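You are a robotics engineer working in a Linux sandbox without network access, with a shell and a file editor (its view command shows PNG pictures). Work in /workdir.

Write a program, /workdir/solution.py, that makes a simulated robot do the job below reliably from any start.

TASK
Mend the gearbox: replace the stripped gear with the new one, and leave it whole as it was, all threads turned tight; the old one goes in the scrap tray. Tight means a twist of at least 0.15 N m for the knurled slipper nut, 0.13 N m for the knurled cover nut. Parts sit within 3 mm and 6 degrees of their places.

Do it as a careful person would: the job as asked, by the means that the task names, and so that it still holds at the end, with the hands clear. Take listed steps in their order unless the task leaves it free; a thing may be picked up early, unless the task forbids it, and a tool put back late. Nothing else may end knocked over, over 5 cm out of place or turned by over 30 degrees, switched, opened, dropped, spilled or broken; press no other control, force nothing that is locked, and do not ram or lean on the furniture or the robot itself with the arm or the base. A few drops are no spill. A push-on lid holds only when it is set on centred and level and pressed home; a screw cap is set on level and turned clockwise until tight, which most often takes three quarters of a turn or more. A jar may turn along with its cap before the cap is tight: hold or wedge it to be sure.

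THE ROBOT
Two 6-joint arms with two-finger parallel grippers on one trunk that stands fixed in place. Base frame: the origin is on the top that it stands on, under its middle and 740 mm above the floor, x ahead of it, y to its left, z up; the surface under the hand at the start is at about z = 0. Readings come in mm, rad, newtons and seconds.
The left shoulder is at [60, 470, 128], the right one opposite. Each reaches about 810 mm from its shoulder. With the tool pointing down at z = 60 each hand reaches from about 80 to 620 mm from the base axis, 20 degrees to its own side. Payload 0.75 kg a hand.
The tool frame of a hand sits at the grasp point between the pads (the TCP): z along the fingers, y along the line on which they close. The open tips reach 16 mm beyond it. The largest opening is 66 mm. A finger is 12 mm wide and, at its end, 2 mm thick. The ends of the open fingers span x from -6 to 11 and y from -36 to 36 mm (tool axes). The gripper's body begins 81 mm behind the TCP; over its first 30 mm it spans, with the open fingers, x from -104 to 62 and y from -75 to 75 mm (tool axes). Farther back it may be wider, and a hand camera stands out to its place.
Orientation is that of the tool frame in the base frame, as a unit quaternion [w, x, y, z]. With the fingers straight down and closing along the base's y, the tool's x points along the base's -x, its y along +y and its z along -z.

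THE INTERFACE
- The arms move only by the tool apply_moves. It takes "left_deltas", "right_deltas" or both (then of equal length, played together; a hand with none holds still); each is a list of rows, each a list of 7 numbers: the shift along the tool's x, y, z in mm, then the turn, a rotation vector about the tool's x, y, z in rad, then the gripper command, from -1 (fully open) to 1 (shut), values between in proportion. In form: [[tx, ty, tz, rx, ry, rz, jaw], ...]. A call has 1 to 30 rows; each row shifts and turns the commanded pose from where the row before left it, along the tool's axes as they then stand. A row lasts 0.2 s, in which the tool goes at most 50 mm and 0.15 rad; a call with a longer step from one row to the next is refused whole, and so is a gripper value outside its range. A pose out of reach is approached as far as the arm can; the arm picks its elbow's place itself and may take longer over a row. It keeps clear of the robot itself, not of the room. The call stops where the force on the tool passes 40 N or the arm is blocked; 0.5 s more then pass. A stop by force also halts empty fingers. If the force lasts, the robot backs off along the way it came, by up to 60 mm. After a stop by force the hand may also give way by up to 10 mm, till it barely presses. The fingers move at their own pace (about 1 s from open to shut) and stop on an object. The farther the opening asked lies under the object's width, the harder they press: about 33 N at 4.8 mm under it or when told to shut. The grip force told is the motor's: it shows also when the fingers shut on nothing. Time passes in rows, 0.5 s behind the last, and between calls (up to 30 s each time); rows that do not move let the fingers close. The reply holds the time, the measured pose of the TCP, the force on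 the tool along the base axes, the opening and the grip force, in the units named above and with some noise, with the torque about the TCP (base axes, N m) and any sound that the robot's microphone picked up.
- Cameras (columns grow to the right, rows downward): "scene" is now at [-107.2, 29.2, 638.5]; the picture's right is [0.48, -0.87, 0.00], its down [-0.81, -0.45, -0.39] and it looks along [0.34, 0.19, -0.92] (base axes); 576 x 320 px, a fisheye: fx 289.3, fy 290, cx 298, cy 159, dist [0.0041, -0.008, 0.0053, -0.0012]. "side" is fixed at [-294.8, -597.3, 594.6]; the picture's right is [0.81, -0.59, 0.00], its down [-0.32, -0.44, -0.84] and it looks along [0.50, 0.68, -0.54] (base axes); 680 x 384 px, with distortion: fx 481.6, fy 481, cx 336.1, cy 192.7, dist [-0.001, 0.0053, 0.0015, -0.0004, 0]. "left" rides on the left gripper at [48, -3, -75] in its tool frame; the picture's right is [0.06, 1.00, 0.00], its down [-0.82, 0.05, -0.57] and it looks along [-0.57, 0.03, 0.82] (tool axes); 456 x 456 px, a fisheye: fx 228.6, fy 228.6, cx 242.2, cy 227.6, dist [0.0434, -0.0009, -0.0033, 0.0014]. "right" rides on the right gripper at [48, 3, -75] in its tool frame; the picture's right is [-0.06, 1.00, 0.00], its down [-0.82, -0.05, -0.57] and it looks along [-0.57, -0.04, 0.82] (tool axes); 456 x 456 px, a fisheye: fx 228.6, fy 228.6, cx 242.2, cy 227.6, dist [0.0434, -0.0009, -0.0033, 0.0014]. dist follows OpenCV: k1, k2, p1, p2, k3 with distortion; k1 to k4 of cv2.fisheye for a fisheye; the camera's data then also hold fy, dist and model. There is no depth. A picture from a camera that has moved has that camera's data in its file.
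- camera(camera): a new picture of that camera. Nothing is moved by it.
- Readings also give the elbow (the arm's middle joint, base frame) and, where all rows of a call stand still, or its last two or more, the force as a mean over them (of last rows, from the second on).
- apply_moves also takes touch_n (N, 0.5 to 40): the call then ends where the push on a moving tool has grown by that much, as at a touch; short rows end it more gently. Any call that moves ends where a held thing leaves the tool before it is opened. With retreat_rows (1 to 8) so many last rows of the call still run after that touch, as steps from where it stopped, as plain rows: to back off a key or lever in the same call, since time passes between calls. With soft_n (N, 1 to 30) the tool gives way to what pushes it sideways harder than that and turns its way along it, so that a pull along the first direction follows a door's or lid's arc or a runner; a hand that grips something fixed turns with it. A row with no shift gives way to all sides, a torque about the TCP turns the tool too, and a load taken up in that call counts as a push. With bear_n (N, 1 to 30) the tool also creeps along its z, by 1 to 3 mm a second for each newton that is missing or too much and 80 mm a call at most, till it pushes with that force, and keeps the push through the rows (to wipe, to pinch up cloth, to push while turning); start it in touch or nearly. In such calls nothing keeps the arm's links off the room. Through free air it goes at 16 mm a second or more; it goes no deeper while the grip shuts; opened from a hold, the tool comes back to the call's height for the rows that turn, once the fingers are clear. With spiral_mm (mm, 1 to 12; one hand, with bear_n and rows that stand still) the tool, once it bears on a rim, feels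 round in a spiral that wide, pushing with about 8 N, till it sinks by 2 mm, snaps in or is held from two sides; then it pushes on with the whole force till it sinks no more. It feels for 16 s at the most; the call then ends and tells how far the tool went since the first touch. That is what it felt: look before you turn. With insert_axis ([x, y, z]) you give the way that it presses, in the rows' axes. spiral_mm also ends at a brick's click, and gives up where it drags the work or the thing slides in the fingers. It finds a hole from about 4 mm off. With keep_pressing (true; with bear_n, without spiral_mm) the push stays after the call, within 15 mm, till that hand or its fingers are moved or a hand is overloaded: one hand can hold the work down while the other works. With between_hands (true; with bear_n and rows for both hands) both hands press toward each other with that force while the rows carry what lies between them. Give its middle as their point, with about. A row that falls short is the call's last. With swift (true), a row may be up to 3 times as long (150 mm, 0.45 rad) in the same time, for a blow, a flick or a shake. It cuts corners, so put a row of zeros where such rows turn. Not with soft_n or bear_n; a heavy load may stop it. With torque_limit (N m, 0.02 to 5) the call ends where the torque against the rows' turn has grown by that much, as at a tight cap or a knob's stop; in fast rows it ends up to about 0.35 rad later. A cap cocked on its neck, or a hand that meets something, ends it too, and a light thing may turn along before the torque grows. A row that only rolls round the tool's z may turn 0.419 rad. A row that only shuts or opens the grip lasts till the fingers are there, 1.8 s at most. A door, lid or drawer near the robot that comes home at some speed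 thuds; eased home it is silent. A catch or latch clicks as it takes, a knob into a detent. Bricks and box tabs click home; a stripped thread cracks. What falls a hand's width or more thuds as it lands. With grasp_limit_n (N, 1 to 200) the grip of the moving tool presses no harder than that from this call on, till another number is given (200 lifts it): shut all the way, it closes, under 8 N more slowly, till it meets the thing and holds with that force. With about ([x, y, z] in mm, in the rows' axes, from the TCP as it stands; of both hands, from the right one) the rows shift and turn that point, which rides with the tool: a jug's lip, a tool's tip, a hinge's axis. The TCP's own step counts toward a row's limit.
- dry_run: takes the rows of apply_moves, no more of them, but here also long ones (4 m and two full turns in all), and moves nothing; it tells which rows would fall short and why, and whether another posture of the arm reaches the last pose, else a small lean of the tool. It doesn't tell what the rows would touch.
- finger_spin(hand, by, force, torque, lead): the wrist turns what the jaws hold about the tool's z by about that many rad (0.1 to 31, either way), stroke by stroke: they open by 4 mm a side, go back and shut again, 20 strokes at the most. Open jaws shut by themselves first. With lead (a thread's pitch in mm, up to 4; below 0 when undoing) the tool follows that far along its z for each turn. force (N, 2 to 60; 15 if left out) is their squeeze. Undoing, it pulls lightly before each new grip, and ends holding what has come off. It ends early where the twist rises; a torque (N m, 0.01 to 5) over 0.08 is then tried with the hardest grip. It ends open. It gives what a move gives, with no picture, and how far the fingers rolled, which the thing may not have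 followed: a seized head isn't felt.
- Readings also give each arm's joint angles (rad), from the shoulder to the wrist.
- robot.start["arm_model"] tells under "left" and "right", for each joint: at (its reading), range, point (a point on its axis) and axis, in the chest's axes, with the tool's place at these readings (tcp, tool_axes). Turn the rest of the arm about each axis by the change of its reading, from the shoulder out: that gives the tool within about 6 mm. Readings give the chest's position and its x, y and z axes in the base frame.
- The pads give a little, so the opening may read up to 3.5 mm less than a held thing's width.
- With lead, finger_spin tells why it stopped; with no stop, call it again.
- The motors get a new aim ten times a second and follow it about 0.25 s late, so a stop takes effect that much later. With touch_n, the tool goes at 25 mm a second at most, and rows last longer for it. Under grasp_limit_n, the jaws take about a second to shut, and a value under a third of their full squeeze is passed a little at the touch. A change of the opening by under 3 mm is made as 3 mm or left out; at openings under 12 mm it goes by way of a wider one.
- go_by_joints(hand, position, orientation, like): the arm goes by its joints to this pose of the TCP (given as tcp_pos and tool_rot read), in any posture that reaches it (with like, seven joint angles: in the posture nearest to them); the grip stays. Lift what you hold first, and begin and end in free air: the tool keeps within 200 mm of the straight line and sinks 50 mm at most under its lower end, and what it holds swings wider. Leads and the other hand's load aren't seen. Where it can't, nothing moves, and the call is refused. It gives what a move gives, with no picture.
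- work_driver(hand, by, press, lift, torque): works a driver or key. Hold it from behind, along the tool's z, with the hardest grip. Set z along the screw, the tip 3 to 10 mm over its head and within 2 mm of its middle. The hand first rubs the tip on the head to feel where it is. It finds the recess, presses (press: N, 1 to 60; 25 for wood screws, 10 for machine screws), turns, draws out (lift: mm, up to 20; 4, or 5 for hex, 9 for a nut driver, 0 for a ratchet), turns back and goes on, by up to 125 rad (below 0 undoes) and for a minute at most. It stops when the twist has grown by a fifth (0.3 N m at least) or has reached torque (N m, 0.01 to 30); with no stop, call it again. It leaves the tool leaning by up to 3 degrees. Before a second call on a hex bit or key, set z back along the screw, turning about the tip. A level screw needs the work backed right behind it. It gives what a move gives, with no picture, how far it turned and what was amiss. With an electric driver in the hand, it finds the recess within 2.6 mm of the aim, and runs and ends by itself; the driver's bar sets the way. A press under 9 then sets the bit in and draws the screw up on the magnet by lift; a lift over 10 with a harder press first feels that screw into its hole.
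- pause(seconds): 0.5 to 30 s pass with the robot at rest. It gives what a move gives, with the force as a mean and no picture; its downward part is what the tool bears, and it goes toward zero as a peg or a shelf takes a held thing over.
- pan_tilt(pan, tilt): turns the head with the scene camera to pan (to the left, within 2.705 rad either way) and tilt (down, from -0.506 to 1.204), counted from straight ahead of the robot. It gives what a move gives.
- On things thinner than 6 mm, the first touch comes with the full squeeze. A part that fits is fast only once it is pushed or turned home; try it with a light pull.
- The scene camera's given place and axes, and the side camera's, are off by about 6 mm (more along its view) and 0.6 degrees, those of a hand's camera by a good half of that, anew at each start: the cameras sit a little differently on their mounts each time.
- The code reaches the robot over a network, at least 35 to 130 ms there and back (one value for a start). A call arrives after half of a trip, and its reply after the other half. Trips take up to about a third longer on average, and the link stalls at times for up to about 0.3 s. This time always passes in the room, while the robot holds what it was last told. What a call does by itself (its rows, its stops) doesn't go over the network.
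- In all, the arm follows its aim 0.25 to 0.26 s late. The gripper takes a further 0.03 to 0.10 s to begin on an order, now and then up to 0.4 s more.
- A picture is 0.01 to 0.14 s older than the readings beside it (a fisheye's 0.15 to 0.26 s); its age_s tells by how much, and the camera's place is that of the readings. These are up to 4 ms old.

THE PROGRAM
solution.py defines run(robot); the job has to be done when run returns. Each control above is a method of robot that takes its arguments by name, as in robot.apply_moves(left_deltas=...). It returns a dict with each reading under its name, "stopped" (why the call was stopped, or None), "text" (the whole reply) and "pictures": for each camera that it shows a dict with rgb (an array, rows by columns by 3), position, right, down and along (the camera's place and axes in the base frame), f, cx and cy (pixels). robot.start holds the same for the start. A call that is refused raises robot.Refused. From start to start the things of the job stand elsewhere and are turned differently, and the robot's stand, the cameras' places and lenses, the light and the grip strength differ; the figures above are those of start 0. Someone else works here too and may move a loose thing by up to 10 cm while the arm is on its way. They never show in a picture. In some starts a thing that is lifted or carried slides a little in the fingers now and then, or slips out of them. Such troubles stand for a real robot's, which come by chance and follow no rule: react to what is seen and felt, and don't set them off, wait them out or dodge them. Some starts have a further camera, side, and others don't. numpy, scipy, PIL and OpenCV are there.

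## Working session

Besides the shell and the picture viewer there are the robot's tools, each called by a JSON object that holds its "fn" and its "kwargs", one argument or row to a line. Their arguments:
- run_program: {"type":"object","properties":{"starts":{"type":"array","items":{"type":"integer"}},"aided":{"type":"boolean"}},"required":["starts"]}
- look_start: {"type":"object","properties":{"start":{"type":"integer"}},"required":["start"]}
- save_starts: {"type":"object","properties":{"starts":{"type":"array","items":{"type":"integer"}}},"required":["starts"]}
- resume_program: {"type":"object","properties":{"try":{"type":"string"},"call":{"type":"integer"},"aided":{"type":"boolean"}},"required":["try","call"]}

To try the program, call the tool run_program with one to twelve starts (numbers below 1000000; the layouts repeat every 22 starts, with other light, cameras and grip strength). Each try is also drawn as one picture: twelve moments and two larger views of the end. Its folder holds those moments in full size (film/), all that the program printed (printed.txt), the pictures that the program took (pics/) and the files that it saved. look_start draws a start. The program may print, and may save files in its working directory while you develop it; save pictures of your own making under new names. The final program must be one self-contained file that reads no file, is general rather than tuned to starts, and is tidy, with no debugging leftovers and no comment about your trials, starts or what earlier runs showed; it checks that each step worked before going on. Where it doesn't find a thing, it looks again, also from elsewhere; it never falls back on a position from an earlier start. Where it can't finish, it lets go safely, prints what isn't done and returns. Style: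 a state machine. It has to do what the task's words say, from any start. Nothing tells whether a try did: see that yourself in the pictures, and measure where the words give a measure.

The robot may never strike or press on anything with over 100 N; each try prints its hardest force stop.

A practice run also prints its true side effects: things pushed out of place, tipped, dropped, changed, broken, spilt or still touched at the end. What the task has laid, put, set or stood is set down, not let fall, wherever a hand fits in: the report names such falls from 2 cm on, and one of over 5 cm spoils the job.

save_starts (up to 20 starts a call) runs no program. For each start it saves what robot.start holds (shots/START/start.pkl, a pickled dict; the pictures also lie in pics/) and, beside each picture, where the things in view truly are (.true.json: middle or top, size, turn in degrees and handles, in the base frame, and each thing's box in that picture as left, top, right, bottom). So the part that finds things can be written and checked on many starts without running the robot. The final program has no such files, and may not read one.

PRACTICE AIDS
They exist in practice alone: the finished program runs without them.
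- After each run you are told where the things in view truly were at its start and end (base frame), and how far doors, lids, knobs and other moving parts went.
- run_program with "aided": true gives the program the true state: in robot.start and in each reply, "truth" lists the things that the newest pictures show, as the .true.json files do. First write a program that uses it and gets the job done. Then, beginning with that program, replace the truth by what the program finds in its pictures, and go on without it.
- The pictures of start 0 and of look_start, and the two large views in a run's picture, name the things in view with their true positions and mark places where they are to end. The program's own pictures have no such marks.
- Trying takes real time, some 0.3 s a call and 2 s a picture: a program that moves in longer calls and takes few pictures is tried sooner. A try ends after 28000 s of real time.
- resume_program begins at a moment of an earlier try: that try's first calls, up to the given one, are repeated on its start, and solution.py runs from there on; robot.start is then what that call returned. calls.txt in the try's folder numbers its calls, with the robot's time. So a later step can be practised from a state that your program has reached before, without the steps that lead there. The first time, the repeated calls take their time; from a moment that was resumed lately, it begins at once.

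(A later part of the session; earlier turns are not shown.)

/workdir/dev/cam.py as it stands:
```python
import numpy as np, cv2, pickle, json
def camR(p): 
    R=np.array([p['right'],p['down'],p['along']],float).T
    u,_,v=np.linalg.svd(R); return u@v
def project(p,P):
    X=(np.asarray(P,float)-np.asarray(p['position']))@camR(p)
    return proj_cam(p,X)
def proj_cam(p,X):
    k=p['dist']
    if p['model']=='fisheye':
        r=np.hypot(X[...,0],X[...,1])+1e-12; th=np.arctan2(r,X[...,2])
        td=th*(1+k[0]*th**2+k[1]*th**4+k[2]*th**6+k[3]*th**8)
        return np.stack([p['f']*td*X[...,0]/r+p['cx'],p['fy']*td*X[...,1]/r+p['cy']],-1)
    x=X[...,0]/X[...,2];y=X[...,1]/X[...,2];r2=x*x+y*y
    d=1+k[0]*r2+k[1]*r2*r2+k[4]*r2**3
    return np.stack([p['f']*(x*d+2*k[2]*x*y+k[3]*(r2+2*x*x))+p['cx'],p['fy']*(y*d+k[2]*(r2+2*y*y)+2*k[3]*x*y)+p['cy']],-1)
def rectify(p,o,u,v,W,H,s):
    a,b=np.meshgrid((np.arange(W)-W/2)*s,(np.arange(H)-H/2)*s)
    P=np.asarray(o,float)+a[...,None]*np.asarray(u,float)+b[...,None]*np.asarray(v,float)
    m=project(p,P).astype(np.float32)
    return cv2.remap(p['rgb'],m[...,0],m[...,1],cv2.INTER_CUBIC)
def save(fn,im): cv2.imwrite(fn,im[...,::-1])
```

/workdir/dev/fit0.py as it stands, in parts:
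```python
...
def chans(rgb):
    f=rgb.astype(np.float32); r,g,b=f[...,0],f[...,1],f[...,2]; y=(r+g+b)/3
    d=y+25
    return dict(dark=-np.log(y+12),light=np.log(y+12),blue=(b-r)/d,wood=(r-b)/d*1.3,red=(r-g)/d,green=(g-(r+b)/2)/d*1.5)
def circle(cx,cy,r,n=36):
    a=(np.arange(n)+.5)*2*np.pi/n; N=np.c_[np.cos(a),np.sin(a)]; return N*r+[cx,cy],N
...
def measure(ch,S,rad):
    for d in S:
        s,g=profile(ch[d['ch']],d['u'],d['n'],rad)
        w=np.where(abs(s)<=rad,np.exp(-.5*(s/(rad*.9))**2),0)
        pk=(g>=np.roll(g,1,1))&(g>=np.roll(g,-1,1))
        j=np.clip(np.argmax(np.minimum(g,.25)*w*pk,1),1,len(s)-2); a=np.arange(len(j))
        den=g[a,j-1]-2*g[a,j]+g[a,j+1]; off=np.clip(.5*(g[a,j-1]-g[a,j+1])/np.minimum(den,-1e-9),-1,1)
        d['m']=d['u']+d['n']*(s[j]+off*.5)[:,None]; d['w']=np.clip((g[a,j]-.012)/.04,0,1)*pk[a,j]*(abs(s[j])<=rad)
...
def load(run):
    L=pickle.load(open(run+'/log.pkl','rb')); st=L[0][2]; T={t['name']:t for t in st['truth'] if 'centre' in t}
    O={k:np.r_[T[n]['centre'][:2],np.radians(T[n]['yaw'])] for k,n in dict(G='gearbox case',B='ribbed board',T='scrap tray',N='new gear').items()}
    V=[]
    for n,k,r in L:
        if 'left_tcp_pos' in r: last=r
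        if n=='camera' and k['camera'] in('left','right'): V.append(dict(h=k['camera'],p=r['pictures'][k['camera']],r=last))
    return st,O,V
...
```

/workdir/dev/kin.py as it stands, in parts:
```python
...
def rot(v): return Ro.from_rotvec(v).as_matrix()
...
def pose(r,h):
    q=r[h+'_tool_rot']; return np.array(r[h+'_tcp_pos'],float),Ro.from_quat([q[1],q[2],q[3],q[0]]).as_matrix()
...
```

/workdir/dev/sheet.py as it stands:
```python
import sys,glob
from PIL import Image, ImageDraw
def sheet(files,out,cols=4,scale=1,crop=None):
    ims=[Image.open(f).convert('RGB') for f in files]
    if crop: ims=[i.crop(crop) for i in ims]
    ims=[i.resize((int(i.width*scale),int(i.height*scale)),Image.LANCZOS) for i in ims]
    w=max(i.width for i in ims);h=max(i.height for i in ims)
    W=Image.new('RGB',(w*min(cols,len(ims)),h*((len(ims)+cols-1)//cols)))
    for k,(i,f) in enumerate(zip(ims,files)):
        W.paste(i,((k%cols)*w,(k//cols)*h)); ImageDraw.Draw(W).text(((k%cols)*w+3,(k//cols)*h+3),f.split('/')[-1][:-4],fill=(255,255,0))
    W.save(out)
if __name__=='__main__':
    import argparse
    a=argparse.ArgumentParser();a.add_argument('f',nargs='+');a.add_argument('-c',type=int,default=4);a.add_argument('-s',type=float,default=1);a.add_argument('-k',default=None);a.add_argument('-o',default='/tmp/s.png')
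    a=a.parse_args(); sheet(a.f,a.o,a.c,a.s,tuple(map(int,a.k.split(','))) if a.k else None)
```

View /tmp/s.png

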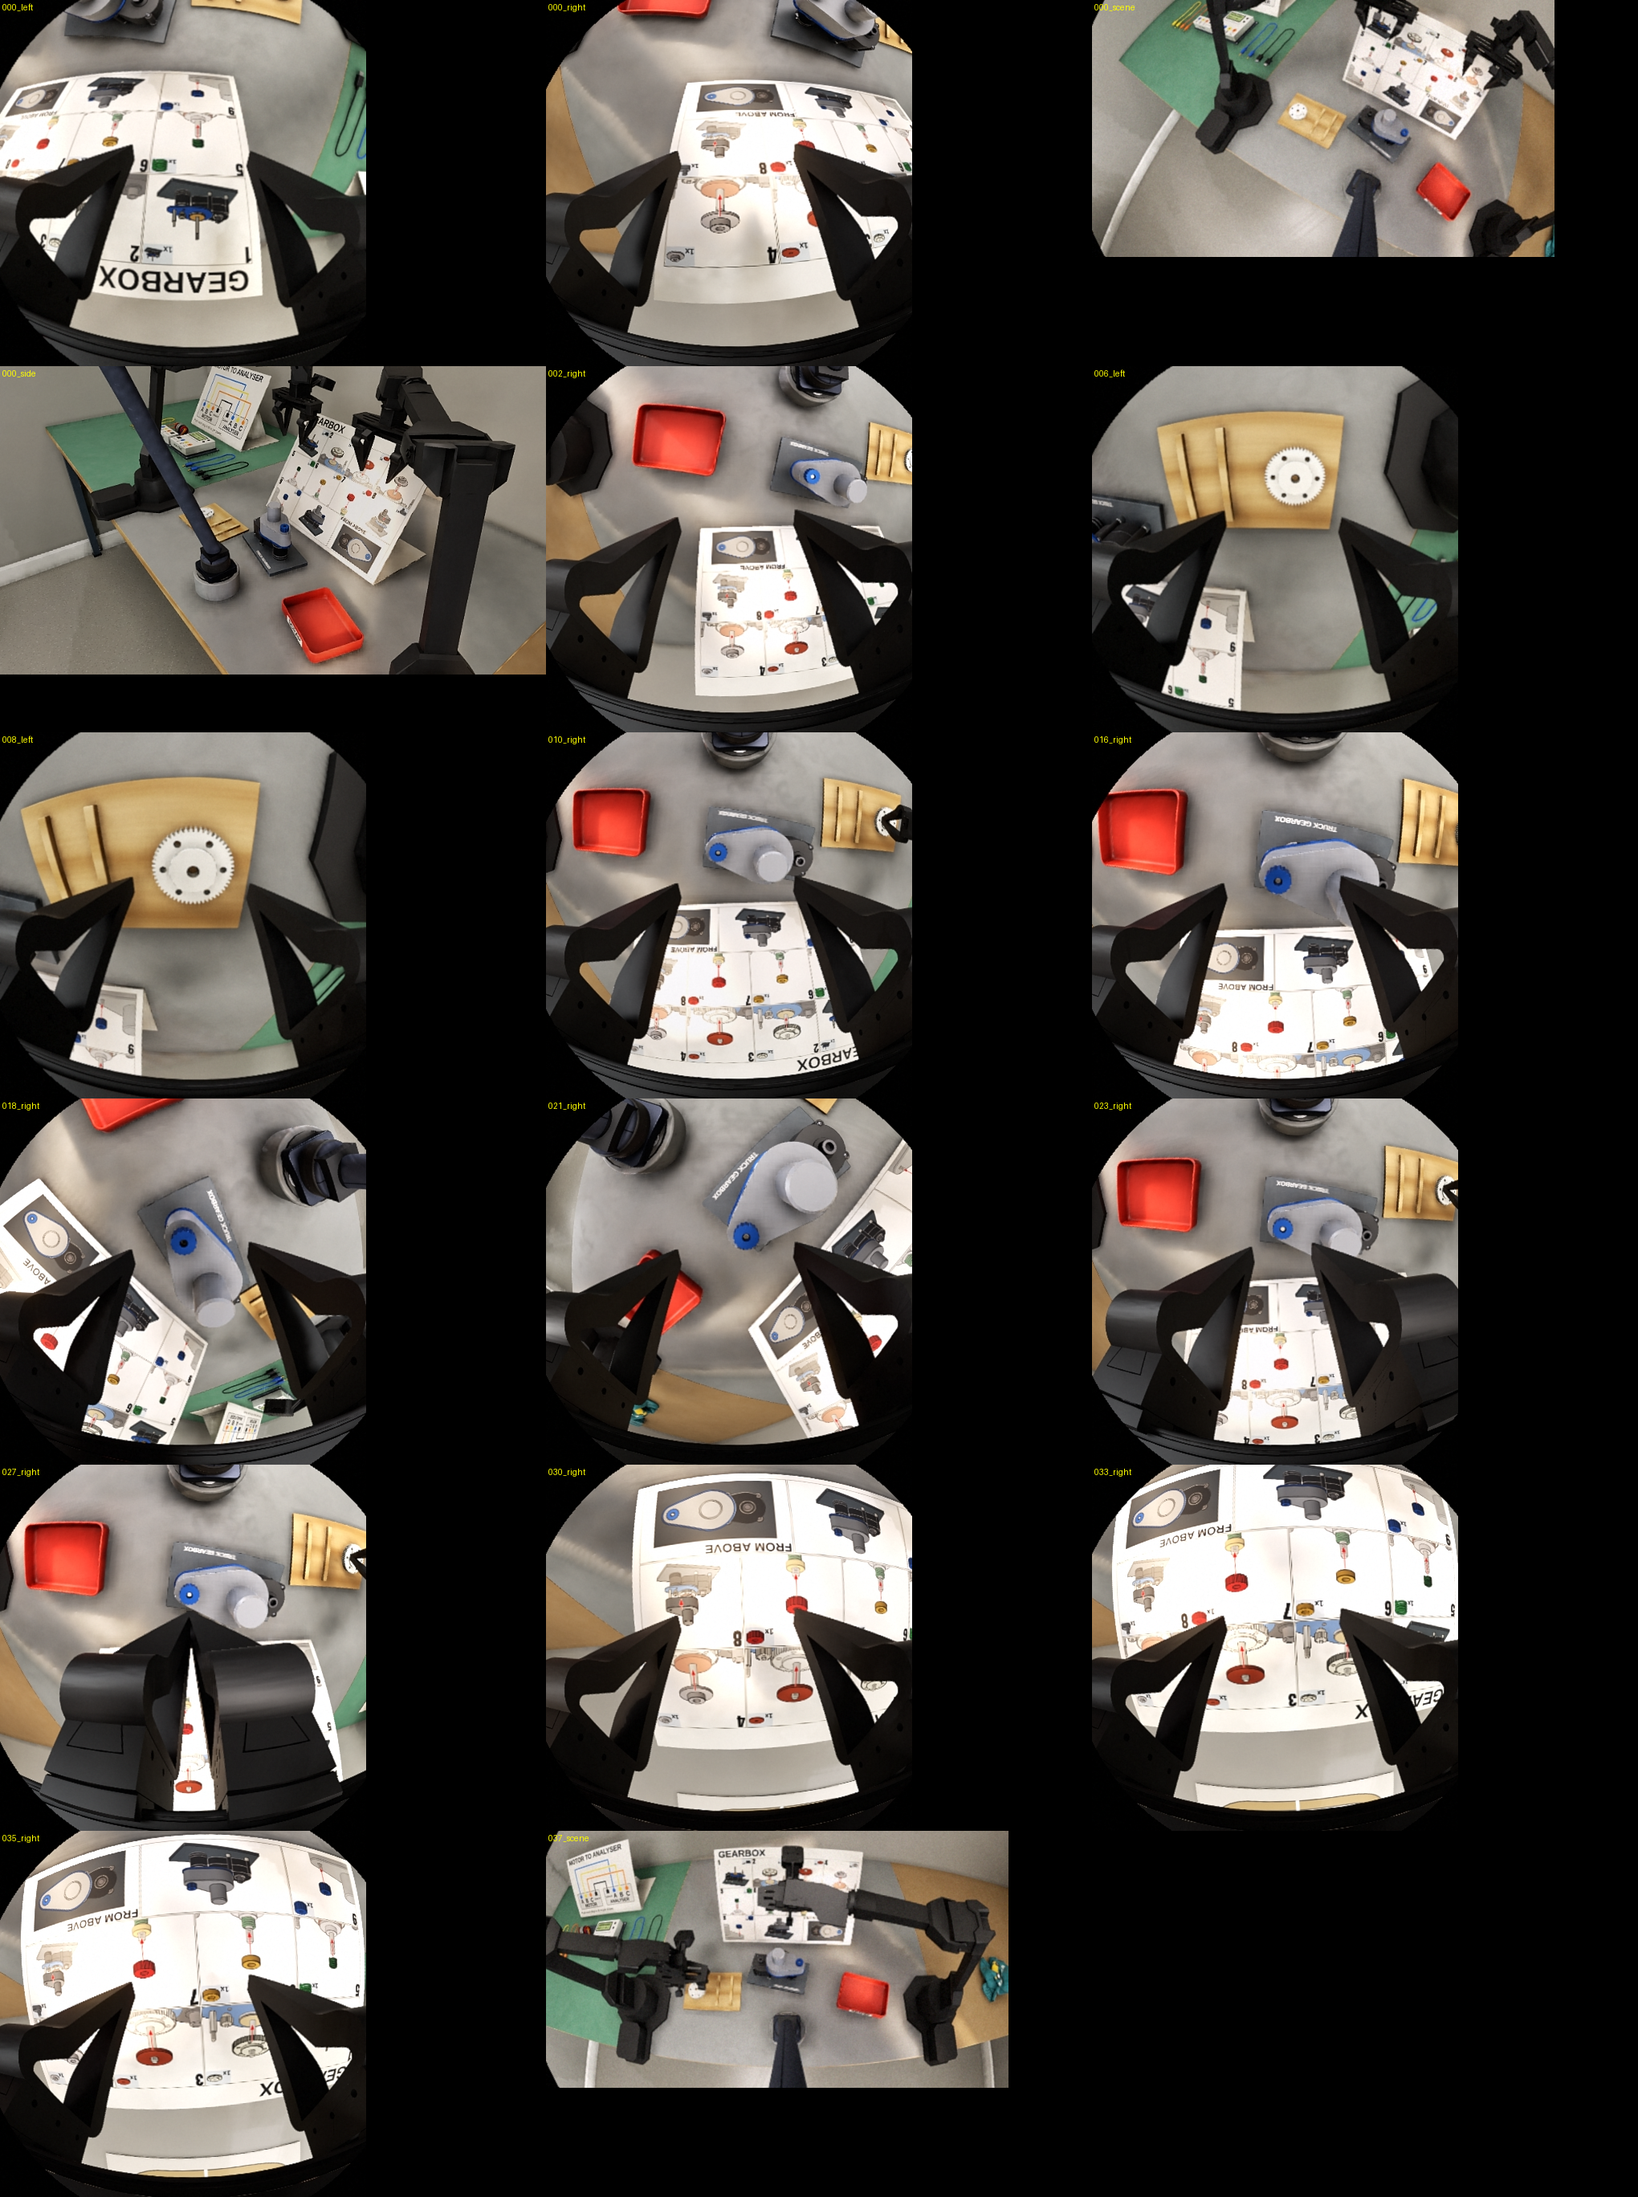

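```bash
cd /workdir; python dev/sheet.py runs/006_start0/pics/0{36,40,44,49}_left.png runs/006_start1/pics/0{37,41,45,50}_right.png -c 4 -s 1; python - <<'E'
import pickle
L=pickle.load(open('runs/006_start0/log.pkl','rb'))
for t in L[0][2]['truth']: print(t)
print(L[-1][2]['truth'])
for n,k,r in L:
    if n=='pause': print(r['left_finger_gap'],r['right_finger_gap'])
print(L[5][2]['text'])
E
```

```text
{'name': 'gearbox case', 'centre': [175.0, 26.0, 65.0], 'size': [174.0, 100.0, 131.0], 'yaw': -102.0, 'tilt': 0, 'foot_top_z': [0.0, 131.0]}
{'name': 'new gear', 'centre': [114.0, 275.0, 12.0], 'size': [56.0, 56.0, 12.0], 'yaw': -89.0, 'tilt': 0, 'foot_top_z': [6.0, 18.0]}
{'name': 'clutch cover', 'centre': [170.0, 5.0, 102.0], 'size': [105.0, 67.0, 72.0], 'yaw': -102.0, 'tilt': 0, 'foot_top_z': [66.0, 138.0]}
{'name': 'knurled cover nut', 'centre': [163.0, -32.0, 105.0], 'size': [20.0, 20.0, 13.0], 'yaw': -102.0, 'tilt': 0, 'foot_top_z': [99.0, 112.0]}
{'name': 'scrap tray', 'top': [100.0, -227.0, 4.0], 'size': [144.0, 104.0], 'yaw': -106.0}
{'name': 'leaflet', 'centre': [379.0, 0.0, 133.0], 'size': [420.0, 193.0, 265.0], 'yaw': -91.0, 'tilt': 0, 'foot_top_z': [0.0, 265.0]}
{'name': 'ribbed board', 'centre': [115.0, 227.0, 7.0], 'size': [180.0, 120.0, 14.0], 'yaw': -89.0, 'tilt': 0, 'foot_top_z': [0.0, 14.0]}
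{'name': 'scrap tray', 'centre': [100.0, -227.0, 14.0], 'size': [150.0, 110.0, 28.0], 'yaw': -106.0, 'tilt': 0, 'foot_top_z': [0.0, 28.0]}
{'name': 'sensor plug', 'centre': [234.0, 485.0, 6.0], 'size': [17.0, 12.0, 43.0], 'yaw': 90.0, 'tilt': 90, 'foot_top_z': [0.0, 12.0]}
{'name': 'sensor lead', 'centre': [338.0, 506.0, 3.0], 'corners': [[255.0, 527.0, 6.0], [255.0, 485.0, 6.0], [411.0, 493.0, 2.0], [407.0, 522.0, 2.0]], 'top_z': 6.0}
[{'name': 'gearbox case', 'centre': [175.0, 18.0, 65.0], 'size': [174.0, 100.0, 131.0], 'yaw': -103.0, 'tilt': 0, 'foot_top_z': [0.0, 131.0]}, {'name': 'new gear', 'centre': [114.0, 275.0, 12.0], 'size': [56.0, 56.0, 12.0], 'yaw': -89.0, 'tilt': 0, 'foot_top_z': [6.0, 18.0]}, {'name': 'clutch cover', 'centre': [170.0, -3.0, 102.0], 'size': [105.0, 67.0, 72.0], 'yaw': -103.0, 'tilt': 0, 'foot_top_z': [66.0, 138.0]}, {'name': 'knurled cover nut', 'centre': [162.0, -39.0, 105.0], 'size': [20.0, 20.0, 13.0], 'yaw': -103.0, 'tilt': 0, 'foot_top_z': [99.0, 112.0]}, {'name': 'scrap tray', 'top': [100.0, -227.0, 4.0], 'size': [144.0, 104.0], 'yaw': -106.0}, {'name': 'scrap tray', 'centre': [100.0, -227.0, 14.0], 'size': [150.0, 110.0, 28.0], 'yaw': -106.0, 'tilt': 0, 'foot_top_z': [0.0, 28.0]}, {'name': 'ribbed board', 'centre': [115.0, 227.0, 7.0], 'size': [180.0, 120.0, 14.0], 'yaw': -89.0, 'tilt': 0, 'foot_top_z': [0.0, 14.0]}, {'name': 'leaflet', 'centre': [379.0, 0.0, 133.0], 'size': [420.0, 193.0, 265.0], 'yaw': -91.0, 'tilt': 0, 'foot_top_z': [0.0, 265.0]}, {'name': 'sensor plug', 'centre': [234.0, 485.0, 6.0], 'size': [17.0, 12.0, 43.0], 'yaw': 90.0, 'tilt': 90, 'foot_top_z': [0.0, 12.0]}, {'name': 'sensor plug', 'centre': [234.0, 527.0, 6.0], 'size': [17.0, 12.0, 43.0], 'yaw': 90.0, 'tilt': 90, 'foot_top_z': [0.0, 12.0]}, {'name': 'sensor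 lead', 'centre': [338.0, 506.0, 3.0], 'corners': [[255.0, 527.0, 6.0], [255.0, 485.0, 6.0], [411.0, 493.0, 2.0], [407.0, 522.0, 2.0]], 'top_z': 6.0}]
66.0 66.0
43.9 43.9
22.1 22.1
0.0 0.0
time: 6.6
left_tcp_pos: [194.4, 195.9, 189.6]
left_tool_rot: [-0.007, 0.0, 1.0, 0.003]
left_force: [-1.3, 4.0, -2.2]
left_mean force: [-1.15, 3.17, -2.31]
left_torque: [-0.13, -0.06, 0.0]
left_finger_gap: 66.0
left_finger_force: 0.0
left_joint angles: [1.108, -0.161, 0.0, 1.88, 0.01, 1.435, 1.105]
left_elbow: [64.9, 460.0, 433.9]
right_tcp_pos: [194.6, -196.5, 190.3]
right_tool_rot: [-0.005, 0.004, 1.0, -0.003]
right_force: [-1.5, -4.1, -2.7]
right_mean force: [-1.59, -3.98, -3.05]
right_torque: [0.18, -0.21, 0.03]
right_finger_gap: 66.0
right_finger_force: 0.0
right_joint angles: [1.108, -0.164, 0.0, 1.881, 0.007, 1.433, 1.115]
right_elbow: [64.1, -461.1, 434.0]
left joints allow a turn about the tool's z of: [4.014, -1.92]
right joints allow a turn about the tool's z of: [1.92, -4.014]
chest position: [0.0, 0.0, 127.9]
chest axes: [[1.0, 0.0, 0.0], [0.0, 1.0, 0.0], [0.0, 0.0, 1.0]]
head pan, tilt: [0.506, 1.171]Traceback (most recent call last):
  File "/workdir/dev/sheet.py", line 15, in <module>
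    a=a.parse_args(); sheet(a.f,a.o,a.c,a.s,tuple(map(int,a.k.split(','))) if a.k else None)
                      ~~~~~^^^^^^^^^^^^^^^^^^^^^^^^^^^^^^^^^^^^^^^^^^^^^^^^^^^^^^^^^^^^^^^^^
  File "/workdir/dev/sheet.py", line 4, in sheet
    ims=[Image.open(f).convert('RGB') for f in files]
         ~~~~~~~~~~^^^
    fp = builtins.open(filename, "rb")
FileNotFoundError: [Errno 2] No such file or directory: 'runs/006_start1/pics/045_right.png'
```

View /tmp/s.png

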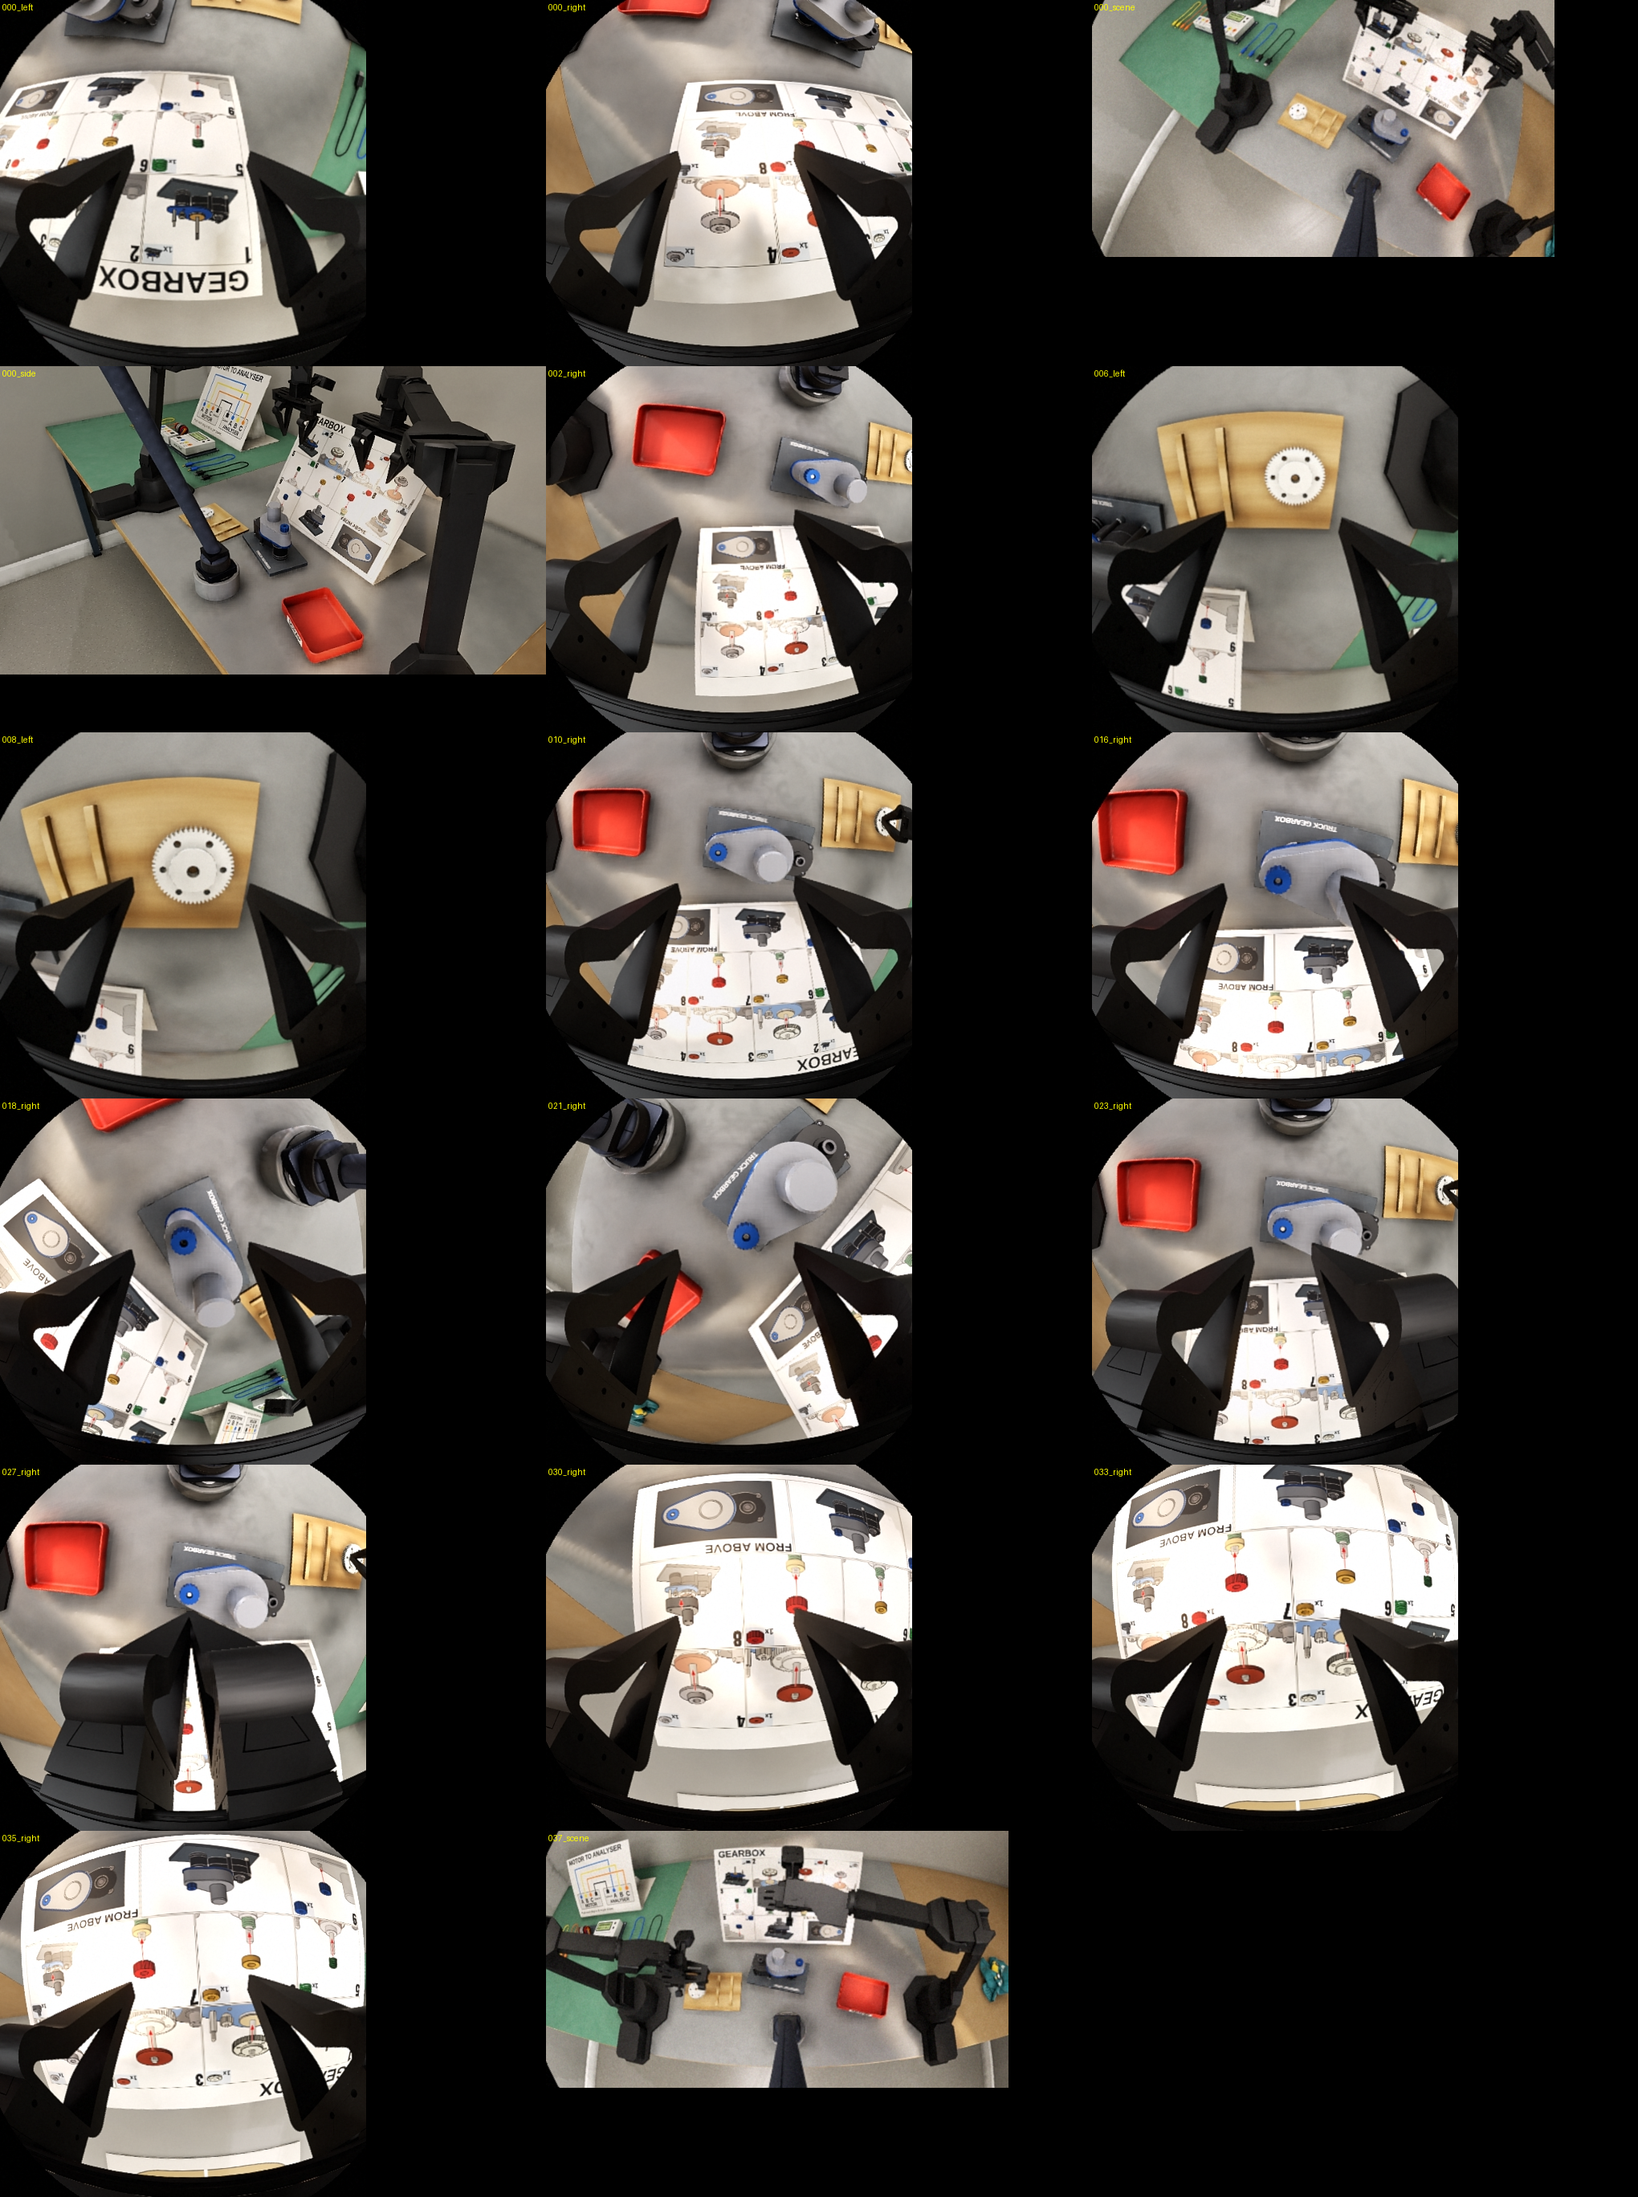

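```bash
cd /workdir; python dev/sheet.py runs/006_start0/pics/0{36,40,44,49}_left.png -c 2 -s 1.5 -k 0,150,456,456
```

```text
(no output)
```

View /tmp/s.png

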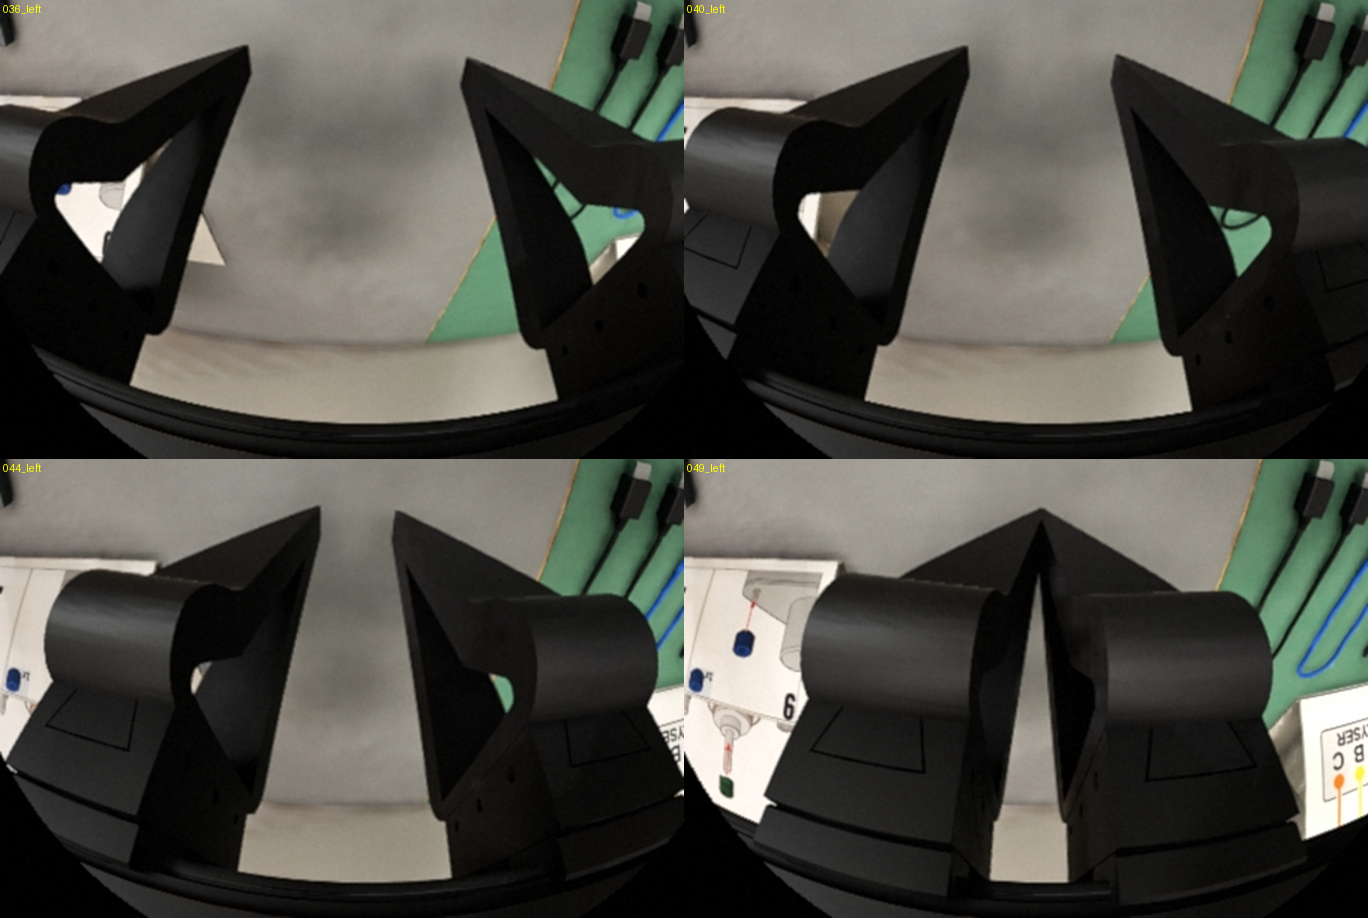

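```bash
cd /workdir; cat > dev/fg0.py <<'E'
from fit0 import *
import glob
L=pickle.load(open('runs/006_start0/log.pkl','rb'))
ps=[r['pictures']['left'] for n,k,r in L if n=='camera' and k['camera']=='left']
rows=[]
for p in (ps[0],ps[2]):
    im=(255*(p['rgb']/255.)**.55).astype(np.uint8)[165:255,130:350]
    rows.append(cv2.resize(im,None,fx=6,fy=6,interpolation=cv2.INTER_CUBIC))
save('/tmp/s.png',np.vstack(rows))
E
python dev/fg0.py
```

```text
(no output)
```

View /tmp/s.png

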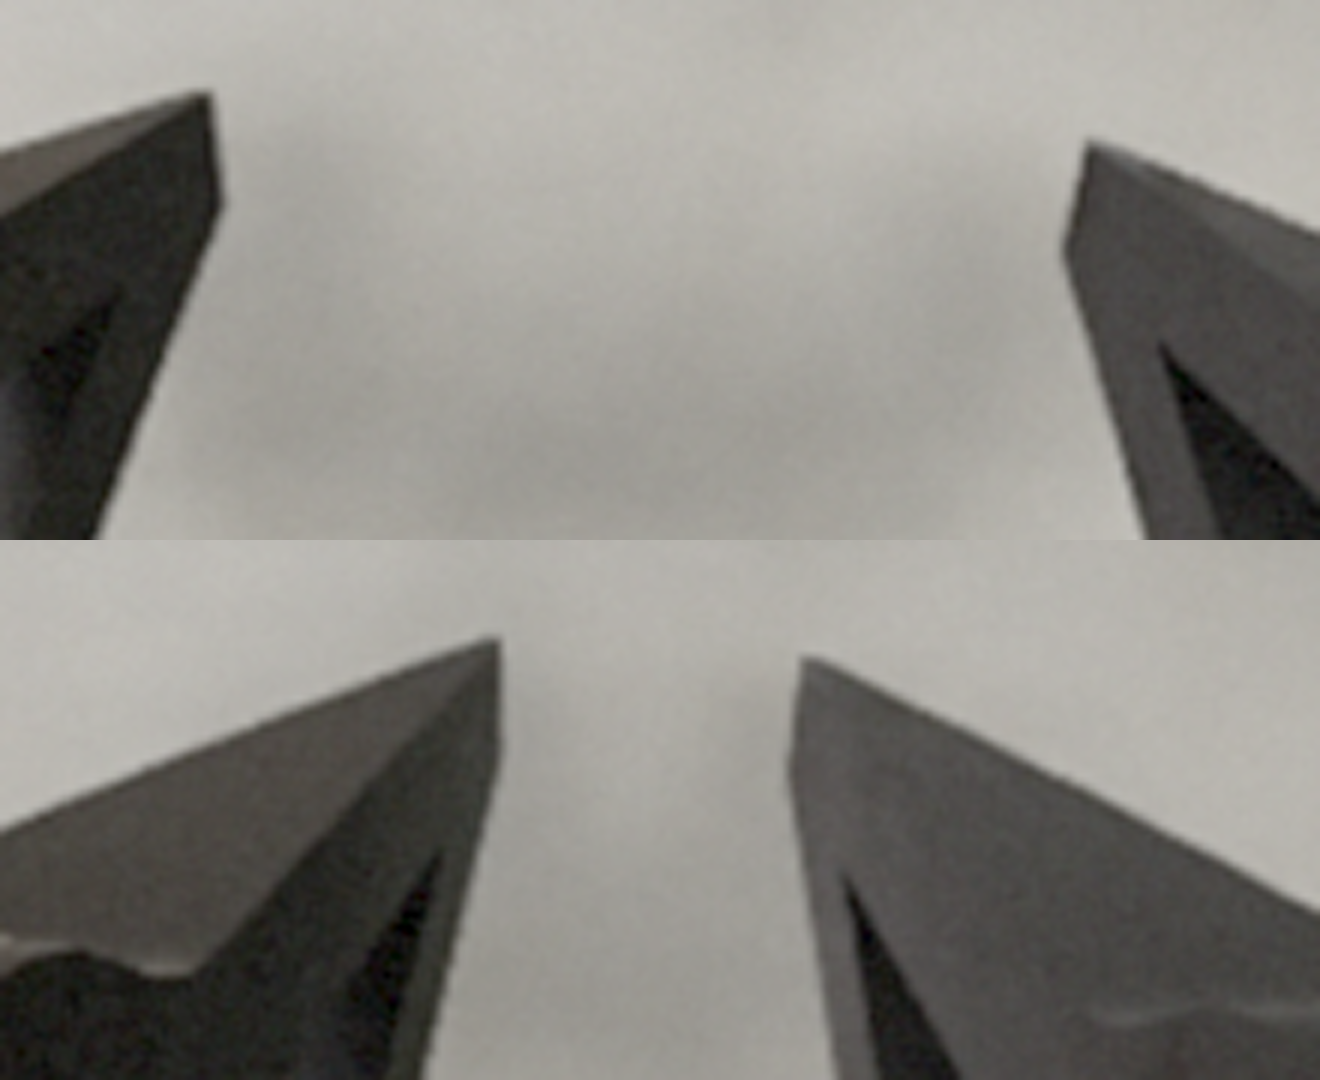

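```bash
cd /workdir; cat > dev/fg1.py <<'E'
from fit0 import *
import glob
np.set_printoptions(linewidth=200,suppress=True,precision=2)
cams=[]
for f in sorted(glob.glob('runs/006*/log.pkl')):
    L=pickle.load(open(f,'rb')); V={'left':[],'right':[]}
    for n,k,r in L:
        if 'left_tcp_pos' in r: last=r
        if n=='camera':
            h=k['camera']; p=r['pictures'][h]; P,R=pose(last,h)
            V[h].append(dict(p=p,g=last[h+'_finger_gap'],tc=R.T@(p['position']-P),Rc=R.T@camR(p),ch=chans(p['rgb'])))
    for h in V: cams.append((f,h,V[h][:3]))
F=np.array([[10,14,-22],[5,1,16],[5,0,16],[-5,0,16],[-9,2,-30.]])
def pts(F,g):
    X=[];T=[];S=[]
    for s in (1,-1):
        G=(F+[0,g/2,0])*[1,s,1]
        for a,b,t in ((0,1,np.linspace(.2,.9,10)),(2,3,np.linspace(.25,.8,5)),(3,4,np.linspace(.06,1,14))):
            X.append(G[a]+(G[b]-G[a])*t[:,None]); T.append(np.tile(G[b]-G[a],(len(t),1))*s)
    return np.vstack(X),np.vstack(T)
def meas(v,F,tc,Rc,rad):
    X,T=pts(F,v['g']); p=v['p']; u=proj_cam(p,(X-tc)@Rc); t=proj_cam(p,(X+T*.01-tc)@Rc)-u; t/=np.linalg.norm(t,axis=1)[:,None]
    n=np.c_[-t[:,1],t[:,0]]; d=dict(u=u,n=n,ch='lin'); v['ch']['lin']=-p['rgb'].mean(2)/100.
    measure(v['ch'],[d],rad); return d
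C=np.zeros((len(cams),6))
def mk(x): 
    G=F.copy(); G[0,:2]=x[:2]; G[1,0]=G[2,0]=x[2]; G[1,1]=x[3]; G[2,1]=G[3,1]=x[4]; G[3,0]=x[5]; G[4,:2]=x[6:8]; G[1:4,2]=x[8]; return G
x=np.array([10,16,5,1,0,-5,-9,2,16.])
for rad in (14,10,6,3,2,2):
    M=[[meas(v,mk(x),V[0]['tc']+c[:3],V[0]['Rc']@rot(c[3:]/57.3),rad) for v in V] for (f,h,V),c in zip(cams,C)]
    def f(y):
        G=mk(y[:9]); out=[]
        for (fn,h,V),c,m in zip(cams,y[9:].reshape(-1,6),M):
            Rc=V[0]['Rc']@rot(c[3:]/57.3)
            for v,d in zip(V,m): out.append(((proj_cam(v['p'],(pts(G,v['g'])[0]-V[0]['tc']-c[:3])@Rc)-d['m'])*d['n']).sum(1)*d['w'])
            out.append(c/[2.5,2.5,3,.3,.3,.3]*.3)
        return np.concatenate(out)
    o=least_squares(f,np.r_[x,C.ravel()],loss='cauchy',f_scale=rad*.25,max_nfev=8); x=o.x[:9]; C=o.x[9:].reshape(-1,6)
    print(rad,x,np.median(abs(o.fun)))
for (fn,h,V),c in zip(cams,C): print(fn,h,V[0]['tc'],c,c[:3]@V[0]['Rc'])
ims=[]
for i in (0,5,9):
    V=cams[i][2];c=C[i]
    r=[]
    for v in (V[0],V[2]):
        im=cv2.resize(v['p']['rgb'],None,fx=2,fy=2)
        for u in proj_cam(v['p'],(pts(mk(x),v['g'])[0]-V[0]['tc']-c[:3])@(V[0]['Rc']@rot(c[3:]/57.3))): cv2.circle(im,tuple(((u+.5)*32-8).astype(int)),18,(0,255,0),-1,cv2.LINE_AA,4)
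        r.append(im[330:650,160:800])
    ims.append(np.hstack(r))
save('/tmp/s.png',np.vstack(ims))
E
python dev/fg1.py
```

```text
14 [ 13.97  19.14   7.07   3.13   0.04  -2.58 -16.3    4.02  14.93] 0.3697762839168005
10 [ 14.94  18.68   7.45   2.45  -0.01  -2.24 -18.05   4.43  15.32] 0.13896704663094886
6 [ 15.3   18.73   8.05   1.61  -0.07  -1.81 -18.43   4.59  15.7 ] 0.09067327207244652
3 [ 15.27  18.62   7.77   1.91  -0.07  -1.98 -18.67   4.61  15.85] 0.08666226432932607
2 [ 15.2   18.65   7.61   1.98  -0.07  -2.11 -18.87   4.62  16.05] 0.08420049015174558
2 [ 15.19  18.64   7.61   1.98  -0.07  -2.12 -18.85   4.61  16.  ] 0.08461785686487483
runs/006_start0/log.pkl left [ 47.46  -2.75 -74.55] [ 1.47  1.54 -1.75 -0.06  0.25 -0.16] [ 1.63 -0.11 -2.22]
runs/006_start0/log.pkl right [ 47.42   2.3  -74.16] [ 0.41  1.99 -2.6   0.11  0.43  0.3 ] [ 1.97  1.06 -2.42]
runs/006_start1/log.pkl left [ 48.11  -2.45 -74.67] [-0.68 -3.24  3.07 -0.34  0.48 -0.14] [-3.27 -1.37  2.8 ]
runs/006_start1/log.pkl right [ 47.62   2.96 -74.47] [ 0.32  5.06  2.72  0.21 -0.11  0.16] [ 5.03 -2.06  1.88]
runs/006_start15/log.pkl left [ 48.21  -2.7  -74.65] [ 0.94 -1.59 -2.   -0.19  0.27 -0.09] [-1.54  0.31 -2.23]
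runs/006_start15/log.pkl right [ 47.71   2.8  -74.56] [ 3.58  1.06 -2.6   0.03 -0.17 -0.26] [ 0.84 -1.49 -4.22]
runs/006_start22/log.pkl left [ 47.47  -2.96 -74.76] [ 1.5   3.21 -3.19  0.11  0.18  0.3 ] [ 3.29  0.77 -3.37]
runs/006_start22/log.pkl right [ 48.41   2.64 -74.28] [-4.75  3.66  2.38 -0.06 -0.    0.  ] [3.92 2.34 4.56]
runs/006_start23/log.pkl left [ 47.91  -2.7  -74.27] [-2.39  2.    2.02  0.24  0.24 -0.62] [1.87 0.88 3.1 ]
runs/006_start23/log.pkl right [ 47.45   2.43 -74.16] [ 4.86  3.24 -1.38 -0.16 -0.33 -0.25] [ 2.93 -3.33 -4.05]
runs/006_start25/log.pkl left [ 47.59  -2.79 -74.76] [-2.55  0.61  3.59  0.14  0.19  0.21] [0.46 0.05 4.43]
runs/006_start25/log.pkl right [ 47.62   2.65 -74.26] [ 1.9   2.03 -3.83 -0.16 -0.84  0.16] [ 1.92  0.54 -4.29]
runs/006_start3/log.pkl left [ 48.21  -2.6  -74.75] [-7.77 -2.73  8.98  0.37  0.23 -0.22] [-3.19  1.03 11.71]
runs/006_start3/log.pkl right [ 47.06   3.1  -74.66] [-0.88 -0.85 -0.31  0.01 -0.33  0.43] [-0.8   0.93  0.28]
runs/006_start37/log.pkl left [ 47.65  -2.44 -74.56] [-3.25 -1.72  4.08 -0.08 -0.16 -0.  ] [-1.91  0.22  5.14]
runs/006_start37/log.pkl right [ 47.6    2.44 -74.57] [ 1.12  0.98 -0.93 -0.26 -0.08  0.25] [ 0.91 -0.43 -1.43]
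```

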